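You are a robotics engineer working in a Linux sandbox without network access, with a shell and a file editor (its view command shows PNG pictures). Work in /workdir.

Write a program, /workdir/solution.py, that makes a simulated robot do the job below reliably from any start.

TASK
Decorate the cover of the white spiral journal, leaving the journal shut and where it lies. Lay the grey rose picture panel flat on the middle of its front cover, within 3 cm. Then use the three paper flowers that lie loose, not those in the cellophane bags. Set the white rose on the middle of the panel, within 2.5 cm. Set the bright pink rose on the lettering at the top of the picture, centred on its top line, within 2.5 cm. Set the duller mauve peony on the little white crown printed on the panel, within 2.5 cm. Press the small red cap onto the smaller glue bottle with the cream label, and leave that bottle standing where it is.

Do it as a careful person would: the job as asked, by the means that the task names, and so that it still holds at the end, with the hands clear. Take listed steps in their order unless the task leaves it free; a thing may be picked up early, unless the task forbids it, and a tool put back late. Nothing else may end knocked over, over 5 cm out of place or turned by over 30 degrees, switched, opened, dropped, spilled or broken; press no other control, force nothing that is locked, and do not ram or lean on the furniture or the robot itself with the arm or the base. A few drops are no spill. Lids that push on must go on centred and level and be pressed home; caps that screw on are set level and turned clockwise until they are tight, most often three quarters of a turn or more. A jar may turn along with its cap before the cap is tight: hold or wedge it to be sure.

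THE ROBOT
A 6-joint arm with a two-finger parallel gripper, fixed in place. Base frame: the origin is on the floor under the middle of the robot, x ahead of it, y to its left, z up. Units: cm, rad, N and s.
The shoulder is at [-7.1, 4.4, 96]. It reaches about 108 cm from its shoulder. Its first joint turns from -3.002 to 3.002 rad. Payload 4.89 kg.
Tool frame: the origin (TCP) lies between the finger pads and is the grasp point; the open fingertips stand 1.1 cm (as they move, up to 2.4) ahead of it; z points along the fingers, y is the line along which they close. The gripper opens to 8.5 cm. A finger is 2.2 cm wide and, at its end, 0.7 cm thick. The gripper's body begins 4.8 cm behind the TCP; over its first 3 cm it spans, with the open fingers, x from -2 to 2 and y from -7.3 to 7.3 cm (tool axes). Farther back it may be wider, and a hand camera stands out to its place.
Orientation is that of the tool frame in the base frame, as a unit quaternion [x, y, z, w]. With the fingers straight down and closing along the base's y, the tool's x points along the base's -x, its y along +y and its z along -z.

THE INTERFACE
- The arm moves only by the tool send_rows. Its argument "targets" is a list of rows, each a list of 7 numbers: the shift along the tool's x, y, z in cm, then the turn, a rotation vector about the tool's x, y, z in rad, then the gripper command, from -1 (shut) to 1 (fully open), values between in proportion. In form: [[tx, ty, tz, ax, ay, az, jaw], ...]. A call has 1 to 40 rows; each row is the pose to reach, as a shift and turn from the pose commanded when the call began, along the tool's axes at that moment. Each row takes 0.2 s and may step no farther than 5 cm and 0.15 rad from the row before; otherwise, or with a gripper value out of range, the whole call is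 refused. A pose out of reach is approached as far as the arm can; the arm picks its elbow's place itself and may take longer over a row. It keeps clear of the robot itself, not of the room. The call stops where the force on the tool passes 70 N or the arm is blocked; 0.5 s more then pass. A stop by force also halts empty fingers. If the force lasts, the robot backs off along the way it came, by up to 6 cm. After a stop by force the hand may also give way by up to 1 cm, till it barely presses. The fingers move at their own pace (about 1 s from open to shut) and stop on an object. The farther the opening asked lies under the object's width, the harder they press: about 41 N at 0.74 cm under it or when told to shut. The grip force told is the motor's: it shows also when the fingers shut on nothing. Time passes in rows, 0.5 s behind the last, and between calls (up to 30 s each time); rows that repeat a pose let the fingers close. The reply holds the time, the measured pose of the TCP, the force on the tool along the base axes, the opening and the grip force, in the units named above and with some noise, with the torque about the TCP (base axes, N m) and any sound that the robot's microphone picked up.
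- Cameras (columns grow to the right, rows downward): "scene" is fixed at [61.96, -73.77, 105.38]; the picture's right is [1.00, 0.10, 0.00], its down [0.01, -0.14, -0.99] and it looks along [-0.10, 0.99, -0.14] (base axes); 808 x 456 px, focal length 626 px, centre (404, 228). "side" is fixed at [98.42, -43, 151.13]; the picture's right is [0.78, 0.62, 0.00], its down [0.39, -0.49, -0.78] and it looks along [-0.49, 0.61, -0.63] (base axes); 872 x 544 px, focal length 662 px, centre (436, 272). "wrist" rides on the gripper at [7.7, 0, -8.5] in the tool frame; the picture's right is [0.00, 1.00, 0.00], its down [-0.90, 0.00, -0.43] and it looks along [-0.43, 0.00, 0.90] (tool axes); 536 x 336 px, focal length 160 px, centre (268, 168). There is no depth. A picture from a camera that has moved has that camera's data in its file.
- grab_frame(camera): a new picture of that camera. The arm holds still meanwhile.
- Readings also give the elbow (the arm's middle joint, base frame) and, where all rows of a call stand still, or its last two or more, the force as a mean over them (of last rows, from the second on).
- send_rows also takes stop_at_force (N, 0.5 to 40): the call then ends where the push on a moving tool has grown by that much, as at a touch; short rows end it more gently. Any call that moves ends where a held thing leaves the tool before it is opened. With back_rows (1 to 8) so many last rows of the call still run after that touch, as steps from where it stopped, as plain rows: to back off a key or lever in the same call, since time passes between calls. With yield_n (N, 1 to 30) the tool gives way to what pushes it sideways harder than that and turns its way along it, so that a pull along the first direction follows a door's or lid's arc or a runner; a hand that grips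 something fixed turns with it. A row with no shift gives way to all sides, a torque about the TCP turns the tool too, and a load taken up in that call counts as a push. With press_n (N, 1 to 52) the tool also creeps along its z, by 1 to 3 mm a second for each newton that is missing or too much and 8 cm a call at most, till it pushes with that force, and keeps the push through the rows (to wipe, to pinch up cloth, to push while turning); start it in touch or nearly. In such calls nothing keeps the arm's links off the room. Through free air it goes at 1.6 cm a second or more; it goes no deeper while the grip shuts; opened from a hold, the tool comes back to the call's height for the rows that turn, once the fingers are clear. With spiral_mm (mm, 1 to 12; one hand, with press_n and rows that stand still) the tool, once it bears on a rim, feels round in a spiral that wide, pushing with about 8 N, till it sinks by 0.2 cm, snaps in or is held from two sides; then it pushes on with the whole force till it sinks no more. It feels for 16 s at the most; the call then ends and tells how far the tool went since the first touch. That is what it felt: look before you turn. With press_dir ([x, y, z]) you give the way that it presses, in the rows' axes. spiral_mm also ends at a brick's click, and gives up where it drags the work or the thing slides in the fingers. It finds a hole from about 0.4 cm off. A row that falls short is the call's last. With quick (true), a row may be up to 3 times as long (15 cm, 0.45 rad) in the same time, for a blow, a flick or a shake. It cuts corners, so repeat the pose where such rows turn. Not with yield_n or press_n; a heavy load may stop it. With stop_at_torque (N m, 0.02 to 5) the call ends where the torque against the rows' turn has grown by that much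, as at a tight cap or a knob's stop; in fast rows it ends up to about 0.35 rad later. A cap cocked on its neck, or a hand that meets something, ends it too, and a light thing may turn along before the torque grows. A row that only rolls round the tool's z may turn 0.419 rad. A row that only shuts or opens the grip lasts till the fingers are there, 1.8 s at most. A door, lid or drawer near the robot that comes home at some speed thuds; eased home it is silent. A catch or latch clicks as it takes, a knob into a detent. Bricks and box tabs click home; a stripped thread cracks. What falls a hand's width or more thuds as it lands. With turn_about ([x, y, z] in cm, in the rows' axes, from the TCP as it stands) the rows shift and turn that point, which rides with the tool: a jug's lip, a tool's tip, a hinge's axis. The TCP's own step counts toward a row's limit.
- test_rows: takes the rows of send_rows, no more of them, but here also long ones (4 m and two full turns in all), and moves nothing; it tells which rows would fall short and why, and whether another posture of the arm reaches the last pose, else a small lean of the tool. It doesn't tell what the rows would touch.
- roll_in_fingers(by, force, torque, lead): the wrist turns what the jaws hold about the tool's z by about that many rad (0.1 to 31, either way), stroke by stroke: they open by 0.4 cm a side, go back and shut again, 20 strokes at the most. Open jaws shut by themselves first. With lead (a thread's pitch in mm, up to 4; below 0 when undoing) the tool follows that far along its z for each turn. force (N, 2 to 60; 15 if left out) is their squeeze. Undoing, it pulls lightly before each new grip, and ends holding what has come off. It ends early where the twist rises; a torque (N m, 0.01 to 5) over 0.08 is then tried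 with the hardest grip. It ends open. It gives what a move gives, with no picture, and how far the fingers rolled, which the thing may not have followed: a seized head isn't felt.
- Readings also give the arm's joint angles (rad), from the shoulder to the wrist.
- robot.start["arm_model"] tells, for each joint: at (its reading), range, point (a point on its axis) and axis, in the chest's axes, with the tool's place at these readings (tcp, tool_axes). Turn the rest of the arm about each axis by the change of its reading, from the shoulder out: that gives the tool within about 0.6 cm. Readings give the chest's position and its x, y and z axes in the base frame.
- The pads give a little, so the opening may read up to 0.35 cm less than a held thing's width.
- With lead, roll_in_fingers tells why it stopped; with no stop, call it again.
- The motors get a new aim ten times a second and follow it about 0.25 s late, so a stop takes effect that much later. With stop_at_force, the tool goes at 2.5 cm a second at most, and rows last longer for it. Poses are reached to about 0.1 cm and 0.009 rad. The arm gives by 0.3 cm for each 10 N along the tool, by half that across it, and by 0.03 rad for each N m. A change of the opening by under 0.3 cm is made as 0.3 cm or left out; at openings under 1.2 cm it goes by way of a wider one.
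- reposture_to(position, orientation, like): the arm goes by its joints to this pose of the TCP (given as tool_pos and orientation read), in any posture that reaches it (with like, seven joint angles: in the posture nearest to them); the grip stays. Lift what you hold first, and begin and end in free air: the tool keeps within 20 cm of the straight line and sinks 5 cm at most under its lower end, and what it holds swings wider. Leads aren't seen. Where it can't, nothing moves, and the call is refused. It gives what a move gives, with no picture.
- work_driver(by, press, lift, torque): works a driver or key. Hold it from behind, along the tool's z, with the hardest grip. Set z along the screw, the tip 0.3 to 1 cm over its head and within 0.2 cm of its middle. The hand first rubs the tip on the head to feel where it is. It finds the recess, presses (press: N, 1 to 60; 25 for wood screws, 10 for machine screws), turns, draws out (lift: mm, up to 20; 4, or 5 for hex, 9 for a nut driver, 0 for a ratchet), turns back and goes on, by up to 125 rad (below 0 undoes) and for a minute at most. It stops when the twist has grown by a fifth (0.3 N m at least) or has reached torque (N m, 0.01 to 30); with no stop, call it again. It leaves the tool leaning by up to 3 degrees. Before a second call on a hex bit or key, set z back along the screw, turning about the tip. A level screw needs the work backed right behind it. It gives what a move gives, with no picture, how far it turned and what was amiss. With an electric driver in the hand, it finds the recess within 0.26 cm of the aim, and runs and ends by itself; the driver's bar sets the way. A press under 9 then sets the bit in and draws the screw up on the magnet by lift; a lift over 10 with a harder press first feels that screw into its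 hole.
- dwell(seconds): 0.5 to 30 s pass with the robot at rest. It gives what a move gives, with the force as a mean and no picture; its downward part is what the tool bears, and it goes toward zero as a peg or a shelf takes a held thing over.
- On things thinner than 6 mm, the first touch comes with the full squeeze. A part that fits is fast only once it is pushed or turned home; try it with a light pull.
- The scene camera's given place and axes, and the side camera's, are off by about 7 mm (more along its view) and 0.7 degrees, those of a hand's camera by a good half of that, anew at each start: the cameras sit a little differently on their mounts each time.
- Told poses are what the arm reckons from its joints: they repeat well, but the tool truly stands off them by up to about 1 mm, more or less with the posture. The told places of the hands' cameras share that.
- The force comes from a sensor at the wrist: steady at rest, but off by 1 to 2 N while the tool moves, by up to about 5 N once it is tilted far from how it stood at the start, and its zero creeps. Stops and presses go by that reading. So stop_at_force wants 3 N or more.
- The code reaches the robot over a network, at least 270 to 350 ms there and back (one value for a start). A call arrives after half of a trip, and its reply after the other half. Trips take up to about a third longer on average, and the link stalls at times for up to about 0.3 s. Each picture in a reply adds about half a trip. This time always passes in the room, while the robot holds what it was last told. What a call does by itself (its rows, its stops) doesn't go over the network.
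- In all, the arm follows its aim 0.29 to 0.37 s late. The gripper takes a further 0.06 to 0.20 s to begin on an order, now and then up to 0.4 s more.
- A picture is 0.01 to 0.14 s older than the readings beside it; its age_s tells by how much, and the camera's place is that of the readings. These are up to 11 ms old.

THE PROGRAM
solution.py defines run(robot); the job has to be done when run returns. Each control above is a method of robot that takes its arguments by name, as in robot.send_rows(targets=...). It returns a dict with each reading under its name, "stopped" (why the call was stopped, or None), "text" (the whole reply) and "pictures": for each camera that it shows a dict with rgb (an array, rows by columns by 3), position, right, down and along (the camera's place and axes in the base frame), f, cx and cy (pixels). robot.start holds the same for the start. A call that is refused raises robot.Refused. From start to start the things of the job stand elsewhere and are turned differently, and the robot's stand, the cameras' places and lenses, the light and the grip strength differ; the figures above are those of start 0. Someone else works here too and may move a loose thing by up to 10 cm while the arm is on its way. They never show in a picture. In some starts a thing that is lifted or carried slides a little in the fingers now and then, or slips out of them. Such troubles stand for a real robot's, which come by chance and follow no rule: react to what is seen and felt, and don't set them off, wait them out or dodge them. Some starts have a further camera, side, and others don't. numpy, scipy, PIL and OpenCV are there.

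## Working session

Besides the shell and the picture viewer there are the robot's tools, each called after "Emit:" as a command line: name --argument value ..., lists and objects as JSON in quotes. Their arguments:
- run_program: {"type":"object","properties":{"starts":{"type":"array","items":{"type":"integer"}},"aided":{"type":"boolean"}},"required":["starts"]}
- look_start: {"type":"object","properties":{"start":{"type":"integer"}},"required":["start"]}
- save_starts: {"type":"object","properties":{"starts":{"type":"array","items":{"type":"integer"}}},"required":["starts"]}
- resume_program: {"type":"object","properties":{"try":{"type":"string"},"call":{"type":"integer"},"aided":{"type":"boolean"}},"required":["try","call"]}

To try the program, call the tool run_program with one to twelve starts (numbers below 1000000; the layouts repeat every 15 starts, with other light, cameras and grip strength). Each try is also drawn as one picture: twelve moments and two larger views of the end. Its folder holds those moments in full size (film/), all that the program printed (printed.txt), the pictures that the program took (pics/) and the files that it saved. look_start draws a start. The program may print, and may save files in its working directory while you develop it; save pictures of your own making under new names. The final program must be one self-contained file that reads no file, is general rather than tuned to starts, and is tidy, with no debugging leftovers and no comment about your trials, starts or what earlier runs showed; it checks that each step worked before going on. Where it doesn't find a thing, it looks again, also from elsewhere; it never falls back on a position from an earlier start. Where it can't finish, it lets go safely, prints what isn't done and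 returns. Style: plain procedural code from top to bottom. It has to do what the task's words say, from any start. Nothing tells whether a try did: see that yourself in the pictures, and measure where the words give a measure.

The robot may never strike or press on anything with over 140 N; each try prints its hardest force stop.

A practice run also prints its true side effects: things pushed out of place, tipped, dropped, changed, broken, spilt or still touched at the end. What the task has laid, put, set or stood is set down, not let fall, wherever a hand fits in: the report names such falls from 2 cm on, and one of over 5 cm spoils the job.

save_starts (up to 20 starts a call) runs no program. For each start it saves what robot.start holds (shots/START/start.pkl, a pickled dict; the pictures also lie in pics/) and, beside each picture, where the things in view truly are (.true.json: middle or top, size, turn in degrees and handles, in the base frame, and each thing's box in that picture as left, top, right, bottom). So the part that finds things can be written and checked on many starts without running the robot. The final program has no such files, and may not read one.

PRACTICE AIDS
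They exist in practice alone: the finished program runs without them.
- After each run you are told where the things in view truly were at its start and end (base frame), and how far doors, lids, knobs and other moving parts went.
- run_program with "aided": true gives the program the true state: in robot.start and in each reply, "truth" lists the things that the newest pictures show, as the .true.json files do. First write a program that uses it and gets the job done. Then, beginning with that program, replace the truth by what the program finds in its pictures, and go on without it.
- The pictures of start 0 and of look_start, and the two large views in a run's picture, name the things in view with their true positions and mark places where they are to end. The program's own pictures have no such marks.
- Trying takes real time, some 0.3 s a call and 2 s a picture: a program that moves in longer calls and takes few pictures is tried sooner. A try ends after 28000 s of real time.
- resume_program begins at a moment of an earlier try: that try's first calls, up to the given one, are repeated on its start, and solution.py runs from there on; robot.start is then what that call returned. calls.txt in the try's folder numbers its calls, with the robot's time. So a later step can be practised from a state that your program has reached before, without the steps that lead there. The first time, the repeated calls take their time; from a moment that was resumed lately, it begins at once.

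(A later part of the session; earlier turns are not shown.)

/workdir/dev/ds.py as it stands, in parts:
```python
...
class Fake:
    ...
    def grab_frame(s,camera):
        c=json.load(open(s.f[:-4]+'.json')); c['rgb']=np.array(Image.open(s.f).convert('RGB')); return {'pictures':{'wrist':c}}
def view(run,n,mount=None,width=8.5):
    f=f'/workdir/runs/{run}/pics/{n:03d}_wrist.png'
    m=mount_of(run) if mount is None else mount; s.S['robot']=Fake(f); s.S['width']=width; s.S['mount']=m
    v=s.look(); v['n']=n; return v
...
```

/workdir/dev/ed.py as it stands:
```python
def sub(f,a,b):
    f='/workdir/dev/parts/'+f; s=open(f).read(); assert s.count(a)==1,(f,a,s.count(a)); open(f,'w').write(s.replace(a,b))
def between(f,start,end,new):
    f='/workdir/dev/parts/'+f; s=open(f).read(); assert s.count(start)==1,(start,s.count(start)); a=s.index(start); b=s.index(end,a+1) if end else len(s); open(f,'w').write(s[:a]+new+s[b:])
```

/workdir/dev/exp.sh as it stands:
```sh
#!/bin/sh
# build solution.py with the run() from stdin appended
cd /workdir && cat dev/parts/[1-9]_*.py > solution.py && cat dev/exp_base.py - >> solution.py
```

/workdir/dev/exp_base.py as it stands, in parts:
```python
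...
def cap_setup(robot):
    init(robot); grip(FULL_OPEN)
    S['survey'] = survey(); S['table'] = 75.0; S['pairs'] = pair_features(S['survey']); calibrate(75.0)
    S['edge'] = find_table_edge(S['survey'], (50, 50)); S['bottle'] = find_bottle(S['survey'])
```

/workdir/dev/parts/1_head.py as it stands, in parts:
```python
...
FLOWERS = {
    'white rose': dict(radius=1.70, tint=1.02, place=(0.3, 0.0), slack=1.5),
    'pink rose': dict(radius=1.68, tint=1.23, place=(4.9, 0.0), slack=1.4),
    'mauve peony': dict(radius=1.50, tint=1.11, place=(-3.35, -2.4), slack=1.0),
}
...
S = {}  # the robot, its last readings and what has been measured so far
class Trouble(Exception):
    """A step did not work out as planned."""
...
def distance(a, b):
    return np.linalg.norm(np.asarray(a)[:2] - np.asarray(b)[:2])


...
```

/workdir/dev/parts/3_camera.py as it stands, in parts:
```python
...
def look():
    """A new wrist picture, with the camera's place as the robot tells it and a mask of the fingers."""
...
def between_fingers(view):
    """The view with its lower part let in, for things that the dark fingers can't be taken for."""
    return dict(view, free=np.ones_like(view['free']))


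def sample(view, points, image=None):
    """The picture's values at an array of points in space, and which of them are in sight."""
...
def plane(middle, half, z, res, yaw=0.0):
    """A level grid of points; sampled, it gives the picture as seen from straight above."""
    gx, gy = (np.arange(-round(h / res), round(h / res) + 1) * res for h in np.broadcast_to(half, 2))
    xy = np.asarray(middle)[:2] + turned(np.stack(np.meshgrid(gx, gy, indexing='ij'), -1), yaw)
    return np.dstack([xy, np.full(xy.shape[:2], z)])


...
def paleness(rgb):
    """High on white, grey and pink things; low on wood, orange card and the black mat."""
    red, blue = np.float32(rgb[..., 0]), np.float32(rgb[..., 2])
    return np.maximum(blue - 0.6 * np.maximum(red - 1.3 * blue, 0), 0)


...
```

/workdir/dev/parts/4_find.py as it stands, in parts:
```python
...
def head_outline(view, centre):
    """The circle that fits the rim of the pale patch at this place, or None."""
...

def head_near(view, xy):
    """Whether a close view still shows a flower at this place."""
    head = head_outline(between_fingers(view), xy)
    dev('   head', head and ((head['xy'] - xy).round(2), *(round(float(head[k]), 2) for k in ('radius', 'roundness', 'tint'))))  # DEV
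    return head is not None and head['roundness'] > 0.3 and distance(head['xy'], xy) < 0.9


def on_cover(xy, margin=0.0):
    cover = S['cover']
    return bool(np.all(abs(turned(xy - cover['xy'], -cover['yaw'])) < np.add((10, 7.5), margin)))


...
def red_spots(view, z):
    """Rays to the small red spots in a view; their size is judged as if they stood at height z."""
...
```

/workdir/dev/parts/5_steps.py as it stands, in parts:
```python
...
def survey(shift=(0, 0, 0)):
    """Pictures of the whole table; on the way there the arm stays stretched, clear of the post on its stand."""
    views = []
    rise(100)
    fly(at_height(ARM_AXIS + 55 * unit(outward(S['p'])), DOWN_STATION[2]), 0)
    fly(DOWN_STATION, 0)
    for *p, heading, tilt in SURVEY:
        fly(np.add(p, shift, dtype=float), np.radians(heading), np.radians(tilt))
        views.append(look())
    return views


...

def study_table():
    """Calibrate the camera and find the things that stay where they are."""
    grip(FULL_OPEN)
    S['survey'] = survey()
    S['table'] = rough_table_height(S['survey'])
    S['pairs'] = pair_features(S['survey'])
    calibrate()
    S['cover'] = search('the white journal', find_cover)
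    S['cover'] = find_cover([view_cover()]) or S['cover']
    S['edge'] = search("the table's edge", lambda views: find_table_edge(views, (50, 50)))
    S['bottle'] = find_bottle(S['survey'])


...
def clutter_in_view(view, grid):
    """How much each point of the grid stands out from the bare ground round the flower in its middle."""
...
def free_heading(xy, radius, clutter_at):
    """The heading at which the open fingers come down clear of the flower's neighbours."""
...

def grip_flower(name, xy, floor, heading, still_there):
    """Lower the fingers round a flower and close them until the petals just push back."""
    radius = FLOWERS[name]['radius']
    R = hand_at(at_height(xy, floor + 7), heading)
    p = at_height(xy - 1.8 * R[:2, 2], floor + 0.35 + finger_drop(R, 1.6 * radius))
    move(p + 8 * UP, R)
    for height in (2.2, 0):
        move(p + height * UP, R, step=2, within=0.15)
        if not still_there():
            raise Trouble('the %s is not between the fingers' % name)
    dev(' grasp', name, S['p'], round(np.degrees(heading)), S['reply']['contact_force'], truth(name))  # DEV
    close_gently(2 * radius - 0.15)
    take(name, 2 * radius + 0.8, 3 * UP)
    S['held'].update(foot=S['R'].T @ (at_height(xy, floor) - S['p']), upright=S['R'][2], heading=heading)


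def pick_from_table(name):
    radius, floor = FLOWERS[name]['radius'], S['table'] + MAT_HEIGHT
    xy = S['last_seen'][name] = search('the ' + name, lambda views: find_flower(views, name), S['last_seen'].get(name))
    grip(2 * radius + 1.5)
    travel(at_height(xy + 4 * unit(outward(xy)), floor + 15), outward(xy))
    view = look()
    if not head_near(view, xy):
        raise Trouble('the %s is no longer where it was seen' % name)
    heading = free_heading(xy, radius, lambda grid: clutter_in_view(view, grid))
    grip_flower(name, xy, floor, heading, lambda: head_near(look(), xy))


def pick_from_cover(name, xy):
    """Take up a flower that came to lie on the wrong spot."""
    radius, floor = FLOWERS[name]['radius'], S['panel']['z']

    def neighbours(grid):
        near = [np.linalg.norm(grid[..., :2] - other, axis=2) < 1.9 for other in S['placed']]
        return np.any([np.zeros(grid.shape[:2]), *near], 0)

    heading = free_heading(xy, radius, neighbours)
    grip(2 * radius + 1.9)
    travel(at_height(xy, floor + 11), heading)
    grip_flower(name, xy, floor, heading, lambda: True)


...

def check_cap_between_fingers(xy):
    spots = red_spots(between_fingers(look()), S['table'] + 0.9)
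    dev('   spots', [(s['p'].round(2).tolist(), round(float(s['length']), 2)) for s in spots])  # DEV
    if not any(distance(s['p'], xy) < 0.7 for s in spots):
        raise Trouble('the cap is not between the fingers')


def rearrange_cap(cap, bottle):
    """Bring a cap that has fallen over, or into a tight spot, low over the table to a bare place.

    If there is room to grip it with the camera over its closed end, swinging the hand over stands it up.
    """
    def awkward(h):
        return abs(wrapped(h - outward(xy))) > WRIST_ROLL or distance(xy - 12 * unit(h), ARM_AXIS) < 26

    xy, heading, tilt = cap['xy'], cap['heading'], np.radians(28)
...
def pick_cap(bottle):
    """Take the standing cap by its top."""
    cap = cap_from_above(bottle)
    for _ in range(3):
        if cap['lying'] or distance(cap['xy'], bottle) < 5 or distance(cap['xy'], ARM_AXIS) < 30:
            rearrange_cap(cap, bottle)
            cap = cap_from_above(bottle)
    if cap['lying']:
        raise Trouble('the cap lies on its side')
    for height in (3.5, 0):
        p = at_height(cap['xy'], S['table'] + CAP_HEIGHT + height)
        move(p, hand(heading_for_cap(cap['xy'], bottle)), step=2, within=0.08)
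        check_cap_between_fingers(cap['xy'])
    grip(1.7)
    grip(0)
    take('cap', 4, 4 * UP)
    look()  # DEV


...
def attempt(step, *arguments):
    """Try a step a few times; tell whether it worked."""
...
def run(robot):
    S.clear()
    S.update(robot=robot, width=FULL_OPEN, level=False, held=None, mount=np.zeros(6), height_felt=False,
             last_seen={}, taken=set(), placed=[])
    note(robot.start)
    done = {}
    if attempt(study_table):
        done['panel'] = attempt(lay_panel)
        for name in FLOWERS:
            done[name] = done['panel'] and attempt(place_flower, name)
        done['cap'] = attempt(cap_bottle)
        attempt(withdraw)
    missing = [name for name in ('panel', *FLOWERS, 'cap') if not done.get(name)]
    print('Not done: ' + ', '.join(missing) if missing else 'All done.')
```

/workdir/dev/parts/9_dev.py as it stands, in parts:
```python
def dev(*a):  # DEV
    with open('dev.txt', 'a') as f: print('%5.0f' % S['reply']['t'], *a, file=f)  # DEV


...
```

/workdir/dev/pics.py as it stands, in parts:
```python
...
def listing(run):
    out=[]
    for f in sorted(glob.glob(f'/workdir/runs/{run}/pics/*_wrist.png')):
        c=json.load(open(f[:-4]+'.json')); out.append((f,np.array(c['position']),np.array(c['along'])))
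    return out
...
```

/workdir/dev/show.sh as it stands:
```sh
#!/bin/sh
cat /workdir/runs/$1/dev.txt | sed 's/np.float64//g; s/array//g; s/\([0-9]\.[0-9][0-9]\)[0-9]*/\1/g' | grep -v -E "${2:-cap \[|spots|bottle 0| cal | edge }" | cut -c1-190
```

```bash
cd /workdir/dev; cat pics.py mont.py ds.py | head -90; ls ../runs/052_start1000/pics | head; awk '$2>630 && $2<645' ../runs/052_start1000/calls.txt;  awk '$2>528 && $2<536' ../runs/052_start1000/calls.txt; awk '$2>320 && $2<331' ../runs/045_start25/calls.txt; awk '$2>390 && $2<401' ../runs/052_start1034/calls.txt
```

```text
import glob,json,sys,numpy as np
def listing(run):
    out=[]
    for f in sorted(glob.glob(f'/workdir/runs/{run}/pics/*_wrist.png')):
        c=json.load(open(f[:-4]+'.json')); out.append((f,np.array(c['position']),np.array(c['along'])))
    return out
if __name__=='__main__':
    print(' | '.join('%s %.0f,%.0f,%.0f'%(f.split('/')[-1][:-10],*p) for f,p,a in listing(sys.argv[1])))
import sys,glob
from PIL import Image, ImageDraw
def mont(files,out,cols=3,scale=1.0,crop=None):
    ims=[Image.open(f).convert('RGB') for f in files]
    if crop: ims=[i.crop(crop) for i in ims]
    ims=[i.resize((int(i.width*scale),int(i.height*scale)),Image.LANCZOS) for i in ims]
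    w=max(i.width for i in ims);h=max(i.height for i in ims)
    M=Image.new('RGB',(cols*w,((len(ims)+cols-1)//cols)*h))
    for k,i in enumerate(ims):
        ImageDraw.Draw(i).text((3,3),files[k].split('/')[-1],fill=(255,255,0))
        M.paste(i,((k%cols)*w,(k//cols)*h))
    M.save(out)
if __name__=='__main__':
    mont(sys.argv[4:],sys.argv[1],int(sys.argv[2]),float(sys.argv[3]))
"""offline data: views of a run with the run's own calibration"""
import sys,glob,json,re,pickle,os
sys.path.insert(0,'/workdir'); sys.path.insert(0,'/workdir/dev')
import numpy as np,cv2
from PIL import Image
from scipy.spatial.transform import Rotation
import solution as s
s.dev=lambda *a: None
def truth_of(start):
    T={}
    for f in glob.glob(f'/workdir/shots/{start%15}/pics/*.true.json'):
        for t in json.load(open(f))['things']: T[t['name']]=t
    g=lambda k:[t for n,t in T.items() if n.startswith(k)][0]
    out={}
    for name,k in {'panel':'rose picture','white rose':'full-blown white','pink rose':'full-blown pink','mauve peony':'paper peony','cap':'red nozzle','bottle':'paper glue'}.items():
        try: out[name]=np.array(g(k)['centre'][:2])
        except IndexError: out[name]=None
    out['mauve peony']=out['mauve peony']+[0,1.85]
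    out['cover']=np.array(g('front of the white')['top'][:2])+[0,0.85]
    out['edge']=23.0 if out['cover'][0]<93 else 28.0
    return out
def mount_of(run):
    f=f'/workdir/dev/mounts/{run}.npy'
    if not os.path.exists(f):
        os.makedirs('/workdir/dev/mounts',exist_ok=True)
        s.S['survey']=[view(run,n,np.zeros(6)) for n in numbers(run)[:8]]; s.S['table']=75.0
        s.S['pairs']=s.pair_features(s.S['survey']); s.calibrate(75.02); np.save(f,s.S['mount']); s.S['table']=75.0
    return np.load(f)
class Fake:
    def __init__(s,f): s.f=f
    def grab_frame(s,camera):
        c=json.load(open(s.f[:-4]+'.json')); c['rgb']=np.array(Image.open(s.f).convert('RGB')); return {'pictures':{'wrist':c}}
def view(run,n,mount=None,width=8.5):
    f=f'/workdir/runs/{run}/pics/{n:03d}_wrist.png'
    m=mount_of(run) if mount is None else mount; s.S['robot']=Fake(f); s.S['width']=width; s.S['mount']=m
    v=s.look(); v['n']=n; return v
def numbers(run): return sorted(int(os.path.basename(f).split('_')[0]) for f in glob.glob(f'/workdir/runs/{run}/pics/*_wrist.png'))[1:]
def setup(run):
    T=truth_of(int(run.split('start')[1]))
    s.S.update(table=75.0,bottle=T['bottle'],edge=T['edge'],cover=dict(xy=T['cover'],yaw=0.0,z=77.0))
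    return T
def survey(run): return [view(run,n) for n in numbers(run)[:8]]
def tops(items,out,cols=6,k=1):
    h=max(i.shape[0] for i in items); w=max(i.shape[1] for i in items)
    M=np.zeros((((len(items)-1)//cols+1)*h,cols*w,3),np.uint8)
    for j,i in enumerate(items):
        i=np.uint8(np.clip(i,0,255)); i=np.dstack([i]*3) if i.ndim==2 else i
        M[j//cols*h:j//cols*h+i.shape[0],j%cols*w:j%cols*w+i.shape[1]]=i[::-1,::-1]
    Image.fromarray(cv2.resize(M,None,fx=k,fy=k)).save(out)
000_scene.json
000_scene.png
000_side.json
000_side.png
000_wrist.json
000_wrist.png
006_wrist.json
006_wrist.png
009_wrist.json
009_wrist.png
391 631.0 s send_rows
392 631.3 s grab_frame
393 632.6 s send_rows
394 634.5 s send_rows
395 634.8 s grab_frame
396 638.1 s send_rows
397 638.4 s grab_frame
398 640.7 s send_rows
399 642.6 s send_rows
400 642.9 s grab_frame
401 644.8 s send_rows
329 529.0 s send_rows
330 530.3 s send_rows
331 531.8 s send_rows
332 533.2 s send_rows
333 534.5 s send_rows
182 321.8 s send_rows
183 323.0 s send_rows
184 323.3 s grab_frame
185 325.9 s send_rows
186 327.5 s send_rows
187 327.8 s grab_frame
188 329.4 s send_rows
189 329.8 s grab_frame
230 391.5 s send_rows
231 392.7 s send_rows
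232 393.0 s grab_frame
233 395.5 s send_rows
234 397.1 s send_rows
235 397.4 s grab_frame
236 399.0 s send_rows
237 399.4 s grab_frame
```

```bash
cd /workdir/dev; R=../runs; python3 mont.py m.png 3 1.0 $R/052_start1000/pics/{395,397,400}_wrist.png $R/045_start25/pics/{184,187,189}_wrist.png $R/052_start1034/pics/{232,235,237}_wrist.png
```

```text
Traceback (most recent call last):
  File "/workdir/dev/mont.py", line 14, in <module>
    mont(sys.argv[4:],sys.argv[1],int(sys.argv[2]),float(sys.argv[3]))
    ~~~~^^^^^^^^^^^^^^^^^^^^^^^^^^^^^^^^^^^^^^^^^^^^^^^^^^^^^^^^^^^^^^
  File "/workdir/dev/mont.py", line 4, in mont
    ims=[Image.open(f).convert('RGB') for f in files]
         ~~~~~~~~~~^^^
FileNotFoundError: [Errno 2] No such file or directory: '../runs/052_start1000/pics/400_wrist.png'
```

View /workdir/dev/m.png

```text
The path /workdir/dev/m.png does not exist. Please provide a valid path.
```

```bash
cd /workdir/dev; python3 pics.py 052_start1000 | tr '|' '\n' | tail -75 | head -30 | tr '\n' '|'; echo; python3 pics.py 045_start25 | tr '|' '\n' | sed -n 28,45p | tr '\n' '|'; echo;  python3 pics.py 052_start1034 | tr '|' '\n' | sed -n 28,48p | tr '\n' '|'
```

```text
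 386 34,-15,107 | 388 30,-6,107 | 391 37,-1,103 | 395 33,-15,102 | 397 30,-6,102 | 399 43,0,109 | 401 41,-11,109 | 405 47,-20,99 | 407 57,-21,99 | 410 50,-24,85 | 437 44,-19,109 | 439 38,-28,109 | 442 39,-32,99 | 444 38,-22,99 | 447 34,-27,85 | 450 34,-2,109 | 452 31,-12,109 | 456 34,-15,107 | 458 30,-6,107 | 461 37,-1,102 | 464 33,-15,103 | 466 30,-6,102 | 468 43,-19,109 | 470 37,-28,109 | 473 39,-32,99 | 475 38,-22,99 | 479 34,-27,85 | 482 34,-2,109 | 484 31,-12,109 | 487 34,-15,107 |
 195 91,19,89 | 201 91,19,87 | 213 96,24,102 | 219 57,40,99 | 222 53,45,89 | 224 53,45,86 | 266 96,24,102 | 269 53,44,108 | 271 60,35,108 | 276 63,38,99 | 279 58,42,89 | 281 58,42,86 | 299 58,42,91 | 304 85,21,91 | 310 85,21,89 | 320 96,24,102 | 325 38,-1,102 | 328 34,-15,102 |
 260 95,29,102 | 263 81,34,108 | 265 85,24,108 | 269 85,36,96 | 273 88,31,88 | 275 88,31,86 | 282 95,29,102 | 285 78,39,108 | 288 83,29,108 | 292 85,36,96 | 295 88,31,88 | 297 88,31,86 | 305 95,29,102 | 308 78,39,108 | 310 83,29,108 | 314 85,36,96 | 317 88,31,88 | 319 88,31,86 | 327 95,29,102 | 330 78,39,108 | 332 83,29,108 |
```

```bash
cd /workdir/dev; R=../runs; python3 mont.py m.png 3 1.0 $R/052_start1000/pics/{442,444,447}_wrist.png $R/045_start25/pics/{219,222,224}_wrist.png $R/052_start1034/pics/{269,273,275}_wrist.png
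```

```text
(no output)
```

View /workdir/dev/m.png

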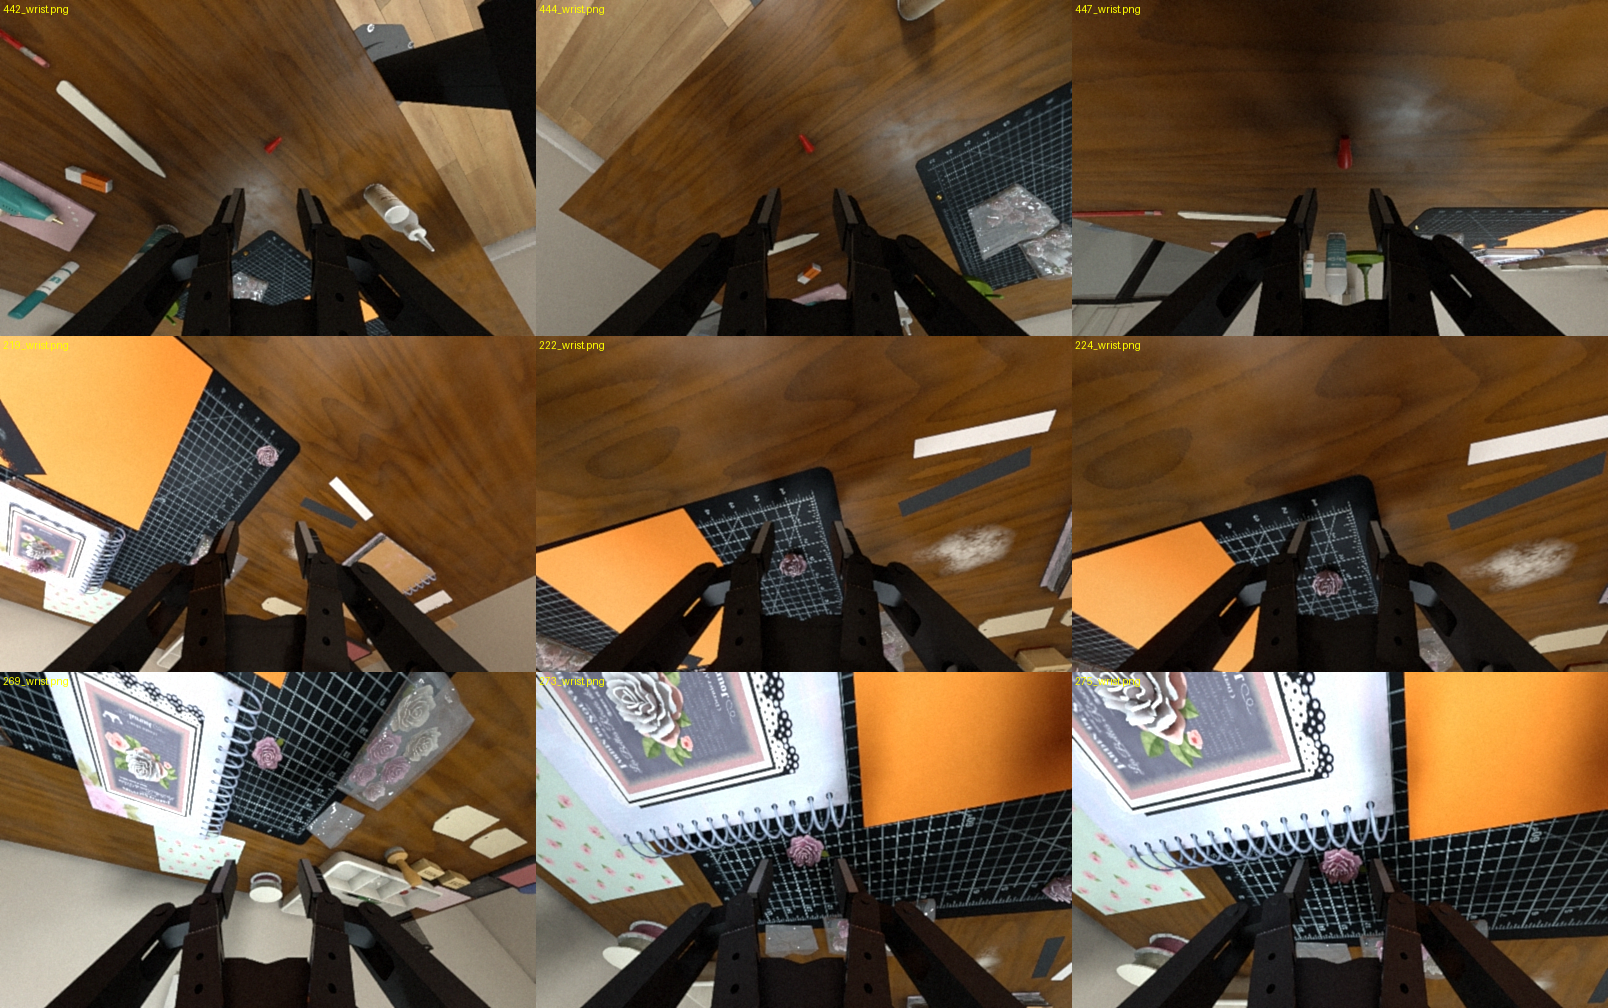

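```bash
cd /workdir/dev; cat > t9.py <<'E'
from ds import *
from pics import listing
import warnings; warnings.filterwarnings('ignore')
rng=np.random.default_rng(0)
rows=[];neg=[]
def colour(v,xy):
    g=s.plane(xy,0.8,75.9,0.1); im=np.float32(s.sample(v,g)[0]).reshape(-1,3)
    r,gr,b=im.mean(0)+1
    return b,(r+b)/(2*gr), np.median(s.paleness(im))
for d in sorted(glob.glob('/workdir/runs/0[345]*_start*')):
    run=os.path.basename(d)
    if run[:3] not in ('034','045','052','033','032'): continue
    L=listing(run)
    if len(L)<30: continue
    s.S['table']=75.0
    for i in range(2,len(L)):
        z=[L[k][1][2] for k in (i-2,i-1,i)]
        if 95<z[0]<99.5 and 87<z[1]<89.5 and abs(z[1]-z[2]-2.2)<0.3 and L[i][1][1]>20:
            ns=[int(os.path.basename(L[k][0])[:3]) for k in (i-2,i-1,i)]
            V=[view(run,n,width=4.8) for n in ns]
            A=V[2]['told_axes']; zt=0.9*A[:,2]-0.43*A[:,1]; xt=-0.43*A[:,2]-0.9*A[:,1]
            xy=(V[2]['told_eye']-7.7*xt+8.5*zt+1.8*zt)[:2]
            c=[colour(v,xy) for v in V]
            H=[s.head_outline(s.between_fingers(v),xy) for v in V]
            print(run,ns[0],xy.round(1),'pale',[round(float(k[2])) for k in c],'tint',[round(float(k[1]),2) for k in c],'off',[h and round(float(s.distance(h['xy'],xy)),2) for h in H],'round',[h and round(float(h['roundness']),2) for h in H])
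E
timeout 550 python3 t9.py | cut -c1-170
```

```text
034_start1 129 [83.  37.4] pale [180, 102, 90] tint [1.02, 1.03, 1.04] off [0.2, 0.22, 0.28] round [0.91, 0.62, 0.59]
034_start1 198 [83.1 37.3] pale [180, 97, 94] tint [1.02, 1.03, 1.04] off [0.16, 0.26, 0.24] round [0.91, 0.59, 0.66]
034_start1 257 [83.7 40.6] pale [169, 146, 117] tint [1.21, 1.24, 1.25] off [0.11, 0.2, 0.24] round [0.97, 0.94, 0.88]
034_start1 317 [90.1 34.9] pale [142, 76, 68] tint [1.19, 1.29, 1.33] off [0.21, 0.37, 0.3] round [0.97, 0.81, 0.75]
034_start1 385 [62.2 42.5] pale [160, 132, 136] tint [1.11, 1.12, 1.12] off [0.09, 0.16, 0.17] round [1.0, 0.94, 0.97]
034_start1 444 [62.4 42.4] pale [151, 136, 115] tint [1.11, 1.11, 1.12] off [0.09, 0.03, 0.04] round [1.0, 0.94, 0.88]
034_start2 114 [77.8 37.6] pale [165, 68, 61] tint [1.02, 1.05, 1.07] off [0.14, 0.23, 0.3] round [0.91, 0.66, 0.56]
034_start2 175 [78.6 40.8] pale [154, 124, 109] tint [1.21, 1.28, 1.3] off [0.11, 0.23, 0.36] round [1.0, 0.91, 0.88]
034_start2 234 [54.  42.4] pale [145, 154, 135] tint [1.12, 1.12, 1.13] off [0.07, 0.11, 0.18] round [1.0, 1.0, 1.0]
034_start3 123 [82.8 42.5] pale [182, 113, 118] tint [1.03, 1.04, 1.04] off [0.05, 0.21, 0.25] round [0.88, 0.84, 0.72]
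034_start3 183 [83.6 45.6] pale [152, 164, 138] tint [1.21, 1.21, 1.25] off [0.08, 0.13, 0.15] round [0.97, 1.0, 0.91]
034_start3 242 [68.7 45.7] pale [145, 147, 133] tint [1.12, 1.12, 1.13] off [0.08, 0.3, 0.26] round [1.0, 0.97, 0.91]
034_start4 127 [82.9 37.6] pale [172, 99, 88] tint [1.01, 1.03, 1.03] off [0.18, 0.34, 0.38] round [0.91, 0.75, 0.66]
034_start4 187 [83.8 40.9] pale [136, 140, 119] tint [1.18, 1.2, 1.23] off [0.28, 0.36, 0.42] round [1.0, 0.94, 0.91]
034_start4 247 [73.  39.5] pale [115, 158, 149] tint [1.11, 1.09, 1.1] off [0.1, 0.14, 0.19] round [0.97, 1.0, 1.0]
034_start4 331 [81.5 30.7] pale [99, 59, 25] tint [1.12, 1.16, 1.29] off [0.18, 0.32, 0.27] round [1.0, 0.84, 0.66]
034_start5 149 [77.8 37.6] pale [151, 81, 66] tint [1.03, 1.05, 1.06] off [0.15, 0.31, 0.38] round [0.91, 0.59, 0.5]
034_start5 209 [78.7 40.9] pale [150, 123, 115] tint [1.2, 1.22, 1.22] off [0.23, 0.4, 0.5] round [1.0, 0.97, 0.88]
034_start5 266 [78.5 40.6] pale [129, 129, 99] tint [1.2, 1.23, 1.27] off [0.07, 0.28, 0.33] round [1.0, 1.0, 0.81]
034_start5 379 [62.2 41.8] pale [137, 114, 99] tint [1.11, 1.14, 1.14] off [0.1, 0.32, 0.25] round [1.0, 0.88, 0.91]
034_start6 113 [82.8 37.5] pale [173, 101, 97] tint [1.02, 1.04, 1.04] off [0.07, 0.21, 0.19] round [0.91, 0.62, 0.72]
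034_start6 173 [83.7 40.6] pale [158, 139, 131] tint [1.19, 1.21, 1.24] off [0.15, 0.21, 0.2] round [0.97, 0.91, 0.88]
034_start6 232 [64.4 38.6] pale [137, 136, 100] tint [1.12, 1.13, 1.15] off [0.06, 0.32, 0.28] round [1.0, 1.0, 0.84]
045_start25 116 [82.9 37.6] pale [177, 78, 86] tint [1.02, 1.04, 1.05] off [0.13, 0.23, 0.29] round [0.91, 0.62, 0.53]
045_start25 170 [83.7 40.8] pale [158, 134, 126] tint [1.2, 1.22, 1.23] off [0.32, 0.34, 0.38] round [1.0, 0.91, 0.91]
045_start25 219 [60.3 42.6] pale [149, 56, 51] tint [1.11, 0.99, 0.98] off [0.12, 0.48, 0.64] round [1.0, 0.53, 0.56]
045_start25 276 [65.7 39.9] pale [148, 117, 95] tint [1.11, 1.12, 1.14] off [0.06, 0.19, 0.32] round [0.97, 0.91, 0.66]
045_start26 117 [77.8 42.5] pale [181, 89, 85] tint [1.01, 1.02, 1.03] off [0.02, 0.23, 0.33] round [0.88, 0.69, 0.66]
045_start26 170 [78.7 45.7] pale [163, 134, 141] tint [1.18, 1.21, 1.23] off [0.08, 0.24, 0.43] round [1.0, 0.94, 0.91]
045_start26 220 [61.4 44.2] pale [151, 135, 120] tint [1.1, 1.11, 1.11] off [0.05, 0.27, 0.29] round [1.0, 0.94, 1.0]
045_start27 157 [77.8 37.6] pale [183, 81, 73] tint [1.03, 1.05, 1.05] off [0.15, 0.31, 0.36] round [0.91, 0.69, 0.62]
045_start27 216 [78.7 40.8] pale [145, 135, 117] tint [1.23, 1.26, 1.29] off [0.22, 0.34, 0.43] round [1.0, 1.0, 0.94]
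045_start27 267 [69.9 40.2] pale [141, 154, 141] tint [1.13, 1.12, 1.13] off [0.15, 0.07, 0.09] round [1.0, 1.0, 1.0]
045_start28 117 [79.9 35.1] pale [168, 106, 81] tint [1.02, 1.04, 1.04] off [0.1, 0.48, 0.57] round [1.0, 0.88, 0.62]
045_start28 173 [78.7 40.5] pale [151, 138, 105] tint [1.21, 1.24, 1.27] off [0.07, 0.18, 0.23] round [1.0, 0.94, 0.91]
045_start28 221 [59.9 38.8] pale [140, 145, 130] tint [1.11, 1.12, 1.13] off [0.01, 0.18, 0.22] round [1.0, 1.0, 1.0]
045_start30 115 [77.7 42.5] pale [166, 108, 88] tint [1.03, 1.04, 1.05] off [0.06, 0.09, 0.1] round [0.91, 0.66, 0.72]
045_start30 169 [78.6 45.7] pale [158, 140, 115] tint [1.2, 1.24, 1.27] off [0.16, 0.27, 0.33] round [1.0, 0.94, 0.91]
045_start30 222 [58.4 43.3] pale [149, 132, 138] tint [1.11, 1.14, 1.13] off [0.08, 0.17, 0.16] round [1.0, 0.97, 0.94]
052_start1000 118 [83.  37.4] pale [193, 89, 73] tint [1.0, 1.02, 1.04] off [0.14, 0.07, 0.19] round [0.88, 0.62, 0.59]
052_start1000 172 [83.9 40.6] pale [172, 144, 118] tint [1.16, 1.2, 1.23] off [0.16, 0.06, 0.05] round [0.97, 0.97, 0.88]
052_start1000 233 [60.5 42.5] pale [157, 148, 137] tint [1.08, 1.11, 1.11] off [0.03, 0.15, 0.18] round [0.94, 0.97, 1.0]
052_start1000 297 [66.6 35.6] pale [124, 116, 85] tint [1.1, 1.12, 1.15] off [0.16, 0.41, 0.53] round [0.91, 0.72, 0.69]
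052_start1012 118 [82.7 37.6] pale [192, 84, 72] tint [1.02, 1.04, 1.04] off [0.05, 0.27, 0.29] round [0.88, 0.66, 0.56]
052_start1012 172 [83.7 40.7] pale [156, 153, 127] tint [1.2, 1.22, 1.25] off [0.17, 0.14, 0.19] round [1.0, 0.97, 0.94]
052_start1020 118 [77.8 42.6] pale [179, 108, 89] tint [1.01, 1.02, 1.02] off [0.06, 0.18, 0.31] round [0.88, 0.72, 0.69]
052_start1020 179 [78.7 45.8] pale [205, 143, 128] tint [1.14, 1.21, 1.22] off [0.19, 0.34, 0.42] round [1.0, 0.94, 0.97]
052_start1020 236 [58.4 43.3] pale [158, 143, 130] tint [1.1, 1.11, 1.11] off [0.04, 0.25, 0.18] round [1.0, 0.94, 0.94]
052_start1027 106 [82.7 37.6] pale [197, 107, 90] tint [1.02, 1.04, 1.05] off [0.08, 0.35, 0.46] round [0.91, 0.69, 0.72]
052_start1027 156 [83.6 40.7] pale [160, 144, 128] tint [1.21, 1.24, 1.27] off [0.2, 0.29, 0.34] round [1.0, 0.97, 0.94]
052_start1034 106 [82.9 42.5] pale [190, 140, 130] tint [1.01, 1.01, 1.02] off [0.1, 0.18, 0.27] round [0.88, 0.81, 0.75]
052_start1034 209 [83.8 45.7] pale [170, 175, 143] tint [1.18, 1.19, 1.23] off [0.23, 0.25, 0.24] round [1.0, 0.97, 0.84]
052_start1034 269 [90.3 38.6] pale [150, 107, 81] tint [1.18, 1.21, 1.28] off [0.22, 0.45, 1.05] round [1.0, 0.78, 0.56]
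052_start1034 292 [90.2 38.6] pale [143, 97, 77] tint [1.18, 1.25, 1.28] off [0.17, 0.5, 0.98] round [1.0, 0.72, 0.56]
052_start1034 314 [90.3 38.6] pale [140, 113, 84] tint [1.18, 1.21, 1.26] off [0.22, 0.51, 0.83] round [1.0, 0.78, 0.75]
052_start1034 337 [90.3 38.6] pale [149, 97, 90] tint [1.18, 1.23, 1.26] off [0.16, 0.45, 0.85] round [1.0, 0.78, 0.75]
052_start1034 388 [67.1 46.7] pale [170, 149, 135] tint [1.09, 1.1, 1.12] off [0.04, 0.22, 0.17] round [1.0, 0.97, 0.94]
052_start29 119 [82.8 42.6] pale [174, 105, 107] tint [1.0, 1.02, 1.02] off [0.14, 0.24, 0.27] round [0.91, 0.88, 0.88]
052_start29 172 [83.6 45.7] pale [144, 124, 100] tint [1.18, 1.21, 1.23] off [0.16, 0.35, 0.44] round [0.97, 0.97, 0.97]
052_start29 221 [67.  46.6] pale [139, 126, 123] tint [1.09, 1.12, 1.13] off [0.11, 0.26, 0.28] round [1.0, 0.97, 0.94]
```

```bash
cd /workdir/dev; python3 - <<'E'
from ed import *
sub('4_find.py', '''def head_near(view, xy):
    """Whether a close view still shows a flower at this place."""
''', '''def head_near(view, name, xy):
    """Whether a close view still shows this flower at its place; the bare mat has no tint."""
''')
sub('4_find.py', '''    return head is not None and head['roundness'] > 0.3 and distance(head['xy'], xy) < 0.9
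''', '''    return (head is not None and head['roundness'] > 0.3 and distance(head['xy'], xy) < 1.1
            and head['tint'] > 0.6 * FLOWERS[name]['tint'] + 0.385)
''')
sub('5_steps.py', '''def study_table():''', '''def confirm(name, xy, seen):
    """Break off if a close view misses a thing, unless a new search has since found it on the same spot."""
    if not seen and all(distance(xy, spot) > 1 for spot in S['missed']):
        S['missed'].append(xy)
        raise Trouble('the %s is no longer where it was seen' % name)


def study_table():''')
sub('5_steps.py', '''def grip_flower(name, xy, floor, heading, still_there):
''', '''def grip_flower(name, xy, floor, heading):
''')
sub('5_steps.py', '''        if not still_there():
            raise Trouble('the %s is not between the fingers' % name)
''', '''        if not on_cover(xy):
            confirm(name, xy, head_near(look(), name, xy))
''')
sub('5_steps.py', '''    if not head_near(view, xy):
        raise Trouble('the %s is no longer where it was seen' % name)
    heading = free_heading(xy, radius, lambda grid: clutter_in_view(view, grid))
    grip_flower(name, xy, floor, heading, lambda: head_near(look(), xy))
''', '''    confirm(name, xy, head_near(view, name, xy))
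    grip_flower(name, xy, floor, free_heading(xy, radius, lambda grid: clutter_in_view(view, grid)))
''')
sub('5_steps.py', '''heading, lambda: True)''', '''heading)''')
between('5_steps.py', 'def check_cap_between_fingers', 'def rearrange_cap', '''def confirm_cap(cap):
    spots = red_spots(between_fingers(look()), S['table'] + (0.5 if cap['lying'] else 0.9))
    dev('   spots', cap['xy'].round(2), [(s['p'].round(2).tolist(), round(float(s['length']), 2)) for s in spots])  # DEV
    confirm('cap', cap['xy'], any(distance(s['p'], cap['xy']) < 0.8 for s in spots))


''')
sub('5_steps.py', "    check_cap_between_fingers(xy)\n", "    confirm_cap(cap)\n")
sub('5_steps.py', "        check_cap_between_fingers(cap['xy'])\n", "        confirm_cap(cap)\n")
sub('5_steps.py', "last_seen={}, taken=set(), placed=[])", "last_seen={}, missed=[], taken=set(), placed=[])")
E
cat ed.py; grep -n "confirm" parts/*.py; cat exp_base.py
```

```text
def sub(f,a,b):
    f='/workdir/dev/parts/'+f; s=open(f).read(); assert s.count(a)==1,(f,a,s.count(a)); open(f,'w').write(s.replace(a,b))
def between(f,start,end,new):
    f='/workdir/dev/parts/'+f; s=open(f).read(); assert s.count(start)==1,(start,s.count(start)); a=s.index(start); b=s.index(end,a+1) if end else len(s); open(f,'w').write(s[:a]+new+s[b:])
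parts/5_steps.py:37:def confirm(name, xy, seen):
parts/5_steps.py:259:            confirm(name, xy, head_near(look(), name, xy))
parts/5_steps.py:272:    confirm(name, xy, head_near(view, name, xy))
parts/5_steps.py:357:def confirm_cap(cap):
parts/5_steps.py:360:    confirm('cap', cap['xy'], any(distance(s['p'], cap['xy']) < 0.8 for s in spots))
parts/5_steps.py:380:    confirm_cap(cap)
parts/5_steps.py:417:        confirm_cap(cap)


def init(robot):
    S.clear()
    S.update(robot=robot, width=FULL_OPEN, level=False, held=None, mount=np.zeros(6), height_felt=False,
             last_seen={}, taken=set(), placed=[])
    note(robot.start)


def true(key):
    for t in S['robot'].grab_frame(camera='wrist')['truth']:
        if t['name'].startswith(key): return t


def true_panel():
    t = true('rose picture')
    return dict(xy=np.array(t['centre'][:2]), yaw=wrapped(np.radians(t['yaw'] + 90)), z=t['centre'][2])



def cap_setup(robot):
    init(robot); grip(FULL_OPEN)
    S['survey'] = survey(); S['table'] = 75.0; S['pairs'] = pair_features(S['survey']); calibrate(75.0)
    S['edge'] = find_table_edge(S['survey'], (50, 50)); S['bottle'] = find_bottle(S['survey'])
```

```bash
cd /workdir/dev; sed -i 's/last_seen={}, taken/last_seen={}, missed=[], taken/' exp_base.py; sh exp.sh <<'E'
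def run(robot):
    cap_setup(robot)
    print(attempt(cap_bottle))
E
```

```text
(no output)
```

Emit:
resume_program --try "052_start1000" --call 333 --aided true

```text
start 1000: the program ran to its end; ended at 1390 s after 526 calls; force stops 0; side effects: paper glue/cap on the floor; picture: runs/053_start1000/film.png
truly, at the start (base frame, cm): rose picture panel middle [46.0, 54.0, 75.1], turned -90.0 degrees; front of the white journal top [96.0, 21.2, 77.0], turned -90.0 degrees; full-blown white paper rose middle [82.9, 37.5, 76.0], turned -90.0 degrees; full-blown pink paper rose middle [83.7, 40.8, 76.0], turned -90.0 degrees; back of the picture panel, along its top edge top [51.4, 54.0, 75.0], turned 90.0 degrees; paper peony middle [60.4, 40.8, 76.0], turned -90.0 degrees; lower right corner of the picture panel top [42.4, 51.2, 75.1], turned -90.0 degrees; paper glue bottle middle [37.5, -8.1, 80.6], turned 132.0 degrees
truly, at the end (base frame, cm): rose picture panel middle [95.8, 21.4, 77.1], turned -90.0 degrees; front of the white journal top [96.0, 21.2, 77.0], turned -90.0 degrees; full-blown white paper rose middle [96.3, 21.2, 78.0], turned -124.0 degrees; full-blown pink paper rose middle [101.2, 21.6, 78.0], turned 179.0 degrees; back of the picture panel, along its top edge top [101.2, 21.4, 77.0], turned 90.0 degrees; paper peony middle [93.3, 17.1, 78.0], turned -71.0 degrees; lower right corner of the picture panel top [92.2, 18.6, 77.2], turned -90.0 degrees; paper glue bottle middle [37.5, -8.1, 80.6], turned 132.0 degrees; white journal cover middle [96.0, 22.0, 76.9], turned to -0.0 degrees (shut 0.0, open 180.0); lace border strip middle [80.2, 13.0, 75.3], its own corners [[82.9, 18.4, 75.3], [74.4,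 11.7, 75.3], [77.5, 7.7, 75.3], [86.0, 14.4, 75.3]], 100% lying open; first chipboard page of the white journal middle [96.0, 22.2, 76.7], turned to -0.0 degrees (shut 0.0, open 180.0); medium ivory paper rose middle [88.7, 3.8, 76.0], turned 54.0 degrees; second chipboard page of the white journal middle [96.0, 22.2, 76.5], turned to -0.0 degrees (shut 0.0, open 180.0); small white paper rose middle [94.2, 4.5, 76.4], turned 149.0 degrees; third chipboard page of the white journal middle [96.0, 22.2, 76.3], turned to -0.0 degrees (shut 0.0, open 180.0); ivory paper rosebud middle [92.4, 4.5, 75.8], turned -166.0 degrees
truly, parts that move: white journal cover turns from 0 (shut) to 180 (open) degrees: -0 at the start, -0 to -0 on the way, -0 at the end; first chipboard page of the white journal turns from 0 (shut) to 180 (open) degrees: -0 at the start, -0 to -0 on the way, -0 at the end; second chipboard page of the white journal turns from 0 (shut) to 180 (open) degrees: -0 at the start, -0 to -0 on the way, -0 at the end; third chipboard page of the white journal turns from 0 (shut) to 180 (open) degrees: -0 at the start, -0 to -0 on the way, -0 at the end; fourth chipboard page of the white journal turns from 0 (shut) to 180 (open) degrees: -0 at the start, -0 to -0 on the way, -0 at the end; fifth chipboard page of the white journal turns from 0 (shut) to 180 (open) degrees: -0 at the start, -0 to -0 on the way, -0 at the end; sixth chipboard page of the white journal turns from 0 (shut) to 180 (open) degrees: -0 at the start, -0 to -0 on the way, -0 at the end; seventh chipboard page of the white journal turns from 0 (shut) to 180 (open) degrees: -0 at the start, -0 to -0 on the way, -0 at the end
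Trouble: the cap is not in the fingers
Trouble: the hand was stopped: stopped in row 13: the arm was blocked; the commanded pose is now the measured one
Trouble: the hand was stopped: stopped in row 1: the arm was blocked (hand on something outside); the commanded pose is now the measured one
Trouble: the hand was stopped: stopped in row 1: the arm was blocked (hand on something outside); the commanded pose is now the measured one
Trouble: the red cap is nowhere to be seen
Trouble: the red cap is nowhere to be seen
Trouble: the red cap is nowhere to be seen
False
```

```bash
cd /workdir/dev; R=$(ls ../runs | tail -1); echo $R; sh show.sh $R ' cap \[| bottle 0' | cut -c1-190
```

```text
053_start1000
  575 cal 734 [-0.24 -0.12  0.97] [-0.06 -0.32 -0.3 ] 75.0 0.07
  575  edge 28.30 0.53 [0.12 0.07]
  594  bottle axis [37.55 -8.26] 0.01 TRUE [37.5, -8.1, 80.6] yaw 132.0 tilt 0 foot 75.0
  604  cap at {'xy': ([ 52.12, -14.26]), 'z': (75.15), 'lying': np.True_, 'heading': (1.35)} TRUE [51.9, -14.4, 75.4] yaw -17.0 tilt 96 foot 74.4
  609    spots [ 52.13 -14.27] [([51.98, -14.41, 75.5], 2.86)]
  627 STOP [ 44.44 -26.26  78.56] 0.8 0.1 stopped in row 10: the held thing left the tool; the commanded pose is now the measured one
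  637 TROUBLE the cap is not in the fingers
  678  capped None TRUE [46.3, -26.2, 75.4] yaw -133.0 tilt 96 foot 74.7 TRUE [37.5, -8.1, 80.6] yaw 132.0 tilt 0 foot 75.0
  694  bottle axis [37.53 -8.26] 0.00 TRUE [37.5, -8.1, 80.6] yaw 132.0 tilt 0 foot 75.0
  709  cap at {'xy': ([ 46.54 , -26.14]), 'z': (75.35), 'lying': np.True_, 'heading': (0.77)} TRUE [46.3, -26.2, 75.4] yaw -133.0 tilt 96 foot 74.7
  715    spots [ 46.54 -26.15] [([46.47, -26.18, 75.5], 2.75)]
  740 STOP [ 44.4  -26.25  78.63] 1.2 19.3 stopped in row 13: the arm was blocked; the commanded pose is now the measured one
  740 TROUBLE the hand was stopped: stopped in row 13: the arm was blocked; the commanded pose is now the measured one
  750 STOP [ 46.8  -25.96  93.55] 0.68 0.0 stopped in row 1: the held thing left the tool; the commanded pose is now the measured one
  774  capped None TRUE [45.8, -32.2, 75.4] yaw 90.0 tilt 96 foot 74.7 TRUE [37.5, -8.1, 80.6] yaw 132.0 tilt 0 foot 75.0
  790  bottle axis [37.54 -8.25] 0.00 TRUE [37.5, -8.1, 80.6] yaw 132.0 tilt 0 foot 75.0
  805  cap at {'xy': ([ 45.86 , -32.10]), 'z': (75.28), 'lying': np.True_, 'heading': (1.55)} TRUE [45.8, -32.2, 75.4] yaw 90.0 tilt 96 foot 74.7
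  812    spots [ 45.87 -32.1 ] [([45.89, -32.19, 75.5], 2.89)]
  844  set [ 44.3  -32.03  77.65] [1.5, -1.7, 2.5] 1.91 TRUE [35.8, -26.0, 75.4] yaw -155.0 tilt 96 foot 74.4
  847  open TRUE [35.8, -26.0, 75.4] yaw -155.0 tilt 96 foot 74.4
  849  open TRUE [35.8, -26.0, 75.4] yaw -155.0 tilt 96 foot 74.4
  851  left TRUE [35.8, -26.0, 75.4] yaw -155.0 tilt 96 foot 74.4
  869  cap at {'xy': ([ 35.73, -25.95]), 'z': (74.96), 'lying': np.True_, 'heading': (2.04)} TRUE [35.8, -26.0, 75.4] yaw -155.0 tilt 96 foot 74.4
  875    spots [ 35.74 -25.95] [([35.54, -26.0, 75.5], 3.03)]
  904  set [ 44.31 -26.21  77.82] [0.7, -0.4, 1.4] 2.66 TRUE [44.3, -26.4, 75.4] yaw 88.0 tilt 96 foot 74.4
  907  open TRUE [44.3, -26.4, 75.5] yaw 88.0 tilt 96 foot 74.5
  909  open TRUE [44.4, -26.4, 75.4] yaw 86.0 tilt 96 foot 74.4
  911  left TRUE [44.4, -26.4, 75.4] yaw 86.0 tilt 96 foot 74.4
  926  cap at {'xy': ([ 44.72, -26.54]), 'z': (75.30), 'lying': np.True_, 'heading': (0.00)} TRUE [44.4, -26.4, 75.4] yaw 86.0 tilt 96 foot 74.4
  931    spots [ 44.73 -26.55] [([44.54, -26.57, 75.5], 2.83)]
  956 STOP [ 44.84 -26.97  79.23] 1.35 22.0 stopped in row 1: the arm was blocked (hand on something outside); the commanded pose is now the measured one
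  956 TROUBLE the hand was stopped: stopped in row 1: the arm was blocked (hand on something outside); the commanded pose is now the measured one
  988  capped None TRUE [44.4, -26.4, 75.4] yaw 84.0 tilt 96 foot 74.4 TRUE [37.5, -8.1, 80.6] yaw 132.0 tilt 0 foot 75.0
 1004  bottle axis [37.54 -8.27] 0.00 TRUE [37.5, -8.1, 80.6] yaw 132.0 tilt 0 foot 75.0
 1019  cap at {'xy': ([ 44.70, -26.57]), 'z': (75.29), 'lying': np.True_, 'heading': (-0.04)} TRUE [44.4, -26.4, 75.4] yaw 84.0 tilt 96 foot 74.4
 1024    spots [ 44.71 -26.57] [([44.58, -26.6, 75.5], 2.91)]
 1049 STOP [ 44.97 -27.02  79.27] 1.35 24.2 stopped in row 1: the arm was blocked (hand on something outside); the commanded pose is now the measured one
 1049 TROUBLE the hand was stopped: stopped in row 1: the arm was blocked (hand on something outside); the commanded pose is now the measured one
 1055 STOP [ 44.85 -27.01  87.5 ] 0.68 0.1 stopped in row 6: the held thing left the tool; the commanded pose is now the measured one
 1082  capped None None TRUE [37.5, -8.1, 80.6] yaw 132.0 tilt 0 foot 75.0
 1097  bottle axis [37.51 -8.25] 0.00 TRUE [37.5, -8.1, 80.6] yaw 132.0 tilt 0 foot 75.0
 1174 TROUBLE the red cap is nowhere to be seen
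 1190  capped None None TRUE [37.5, -8.1, 80.6] yaw 132.0 tilt 0 foot 75.0
 1205  bottle axis [37.53 -8.27] 0.02 TRUE [37.5, -8.1, 80.6] yaw 132.0 tilt 0 foot 75.0
 1280 TROUBLE the red cap is nowhere to be seen
 1296  capped None None TRUE [37.5, -8.1, 80.6] yaw 132.0 tilt 0 foot 75.0
 1312  bottle axis [37.53 -8.26] 0.00 TRUE [37.5, -8.1, 80.6] yaw 132.0 tilt 0 foot 75.0
 1390 TROUBLE the red cap is nowhere to be seen
```

```bash
cd /workdir/dev; awk '($2>733 && $2<742) || ($2>949 && $2<958)|| ($2>835 && $2<846)' ../runs/053_start1000/calls.txt; sh exp.sh <<'E'
def run(robot):
    print(robot.start['text'])
    for c in ('scene', 'side', 'wrist'):
        try: robot.grab_frame(camera=c)
        except Exception as e: print(e)
E
```

```text
453 734.1 s send_rows
454 735.5 s send_rows
455 735.7 s grab_frame
456 739.6 s send_rows
457 741.0 s send_rows
516 837.6 s send_rows
517 838.9 s send_rows
518 841.0 s send_rows
519 842.3 s send_rows
520 842.6 s grab_frame
521 843.9 s send_rows
522 844.1 s grab_frame
523 845.4 s send_rows
600 949.9 s send_rows
601 951.3 s send_rows
602 951.5 s grab_frame
603 955.2 s send_rows
604 956.4 s send_rows
605 957.8 s send_rows
```

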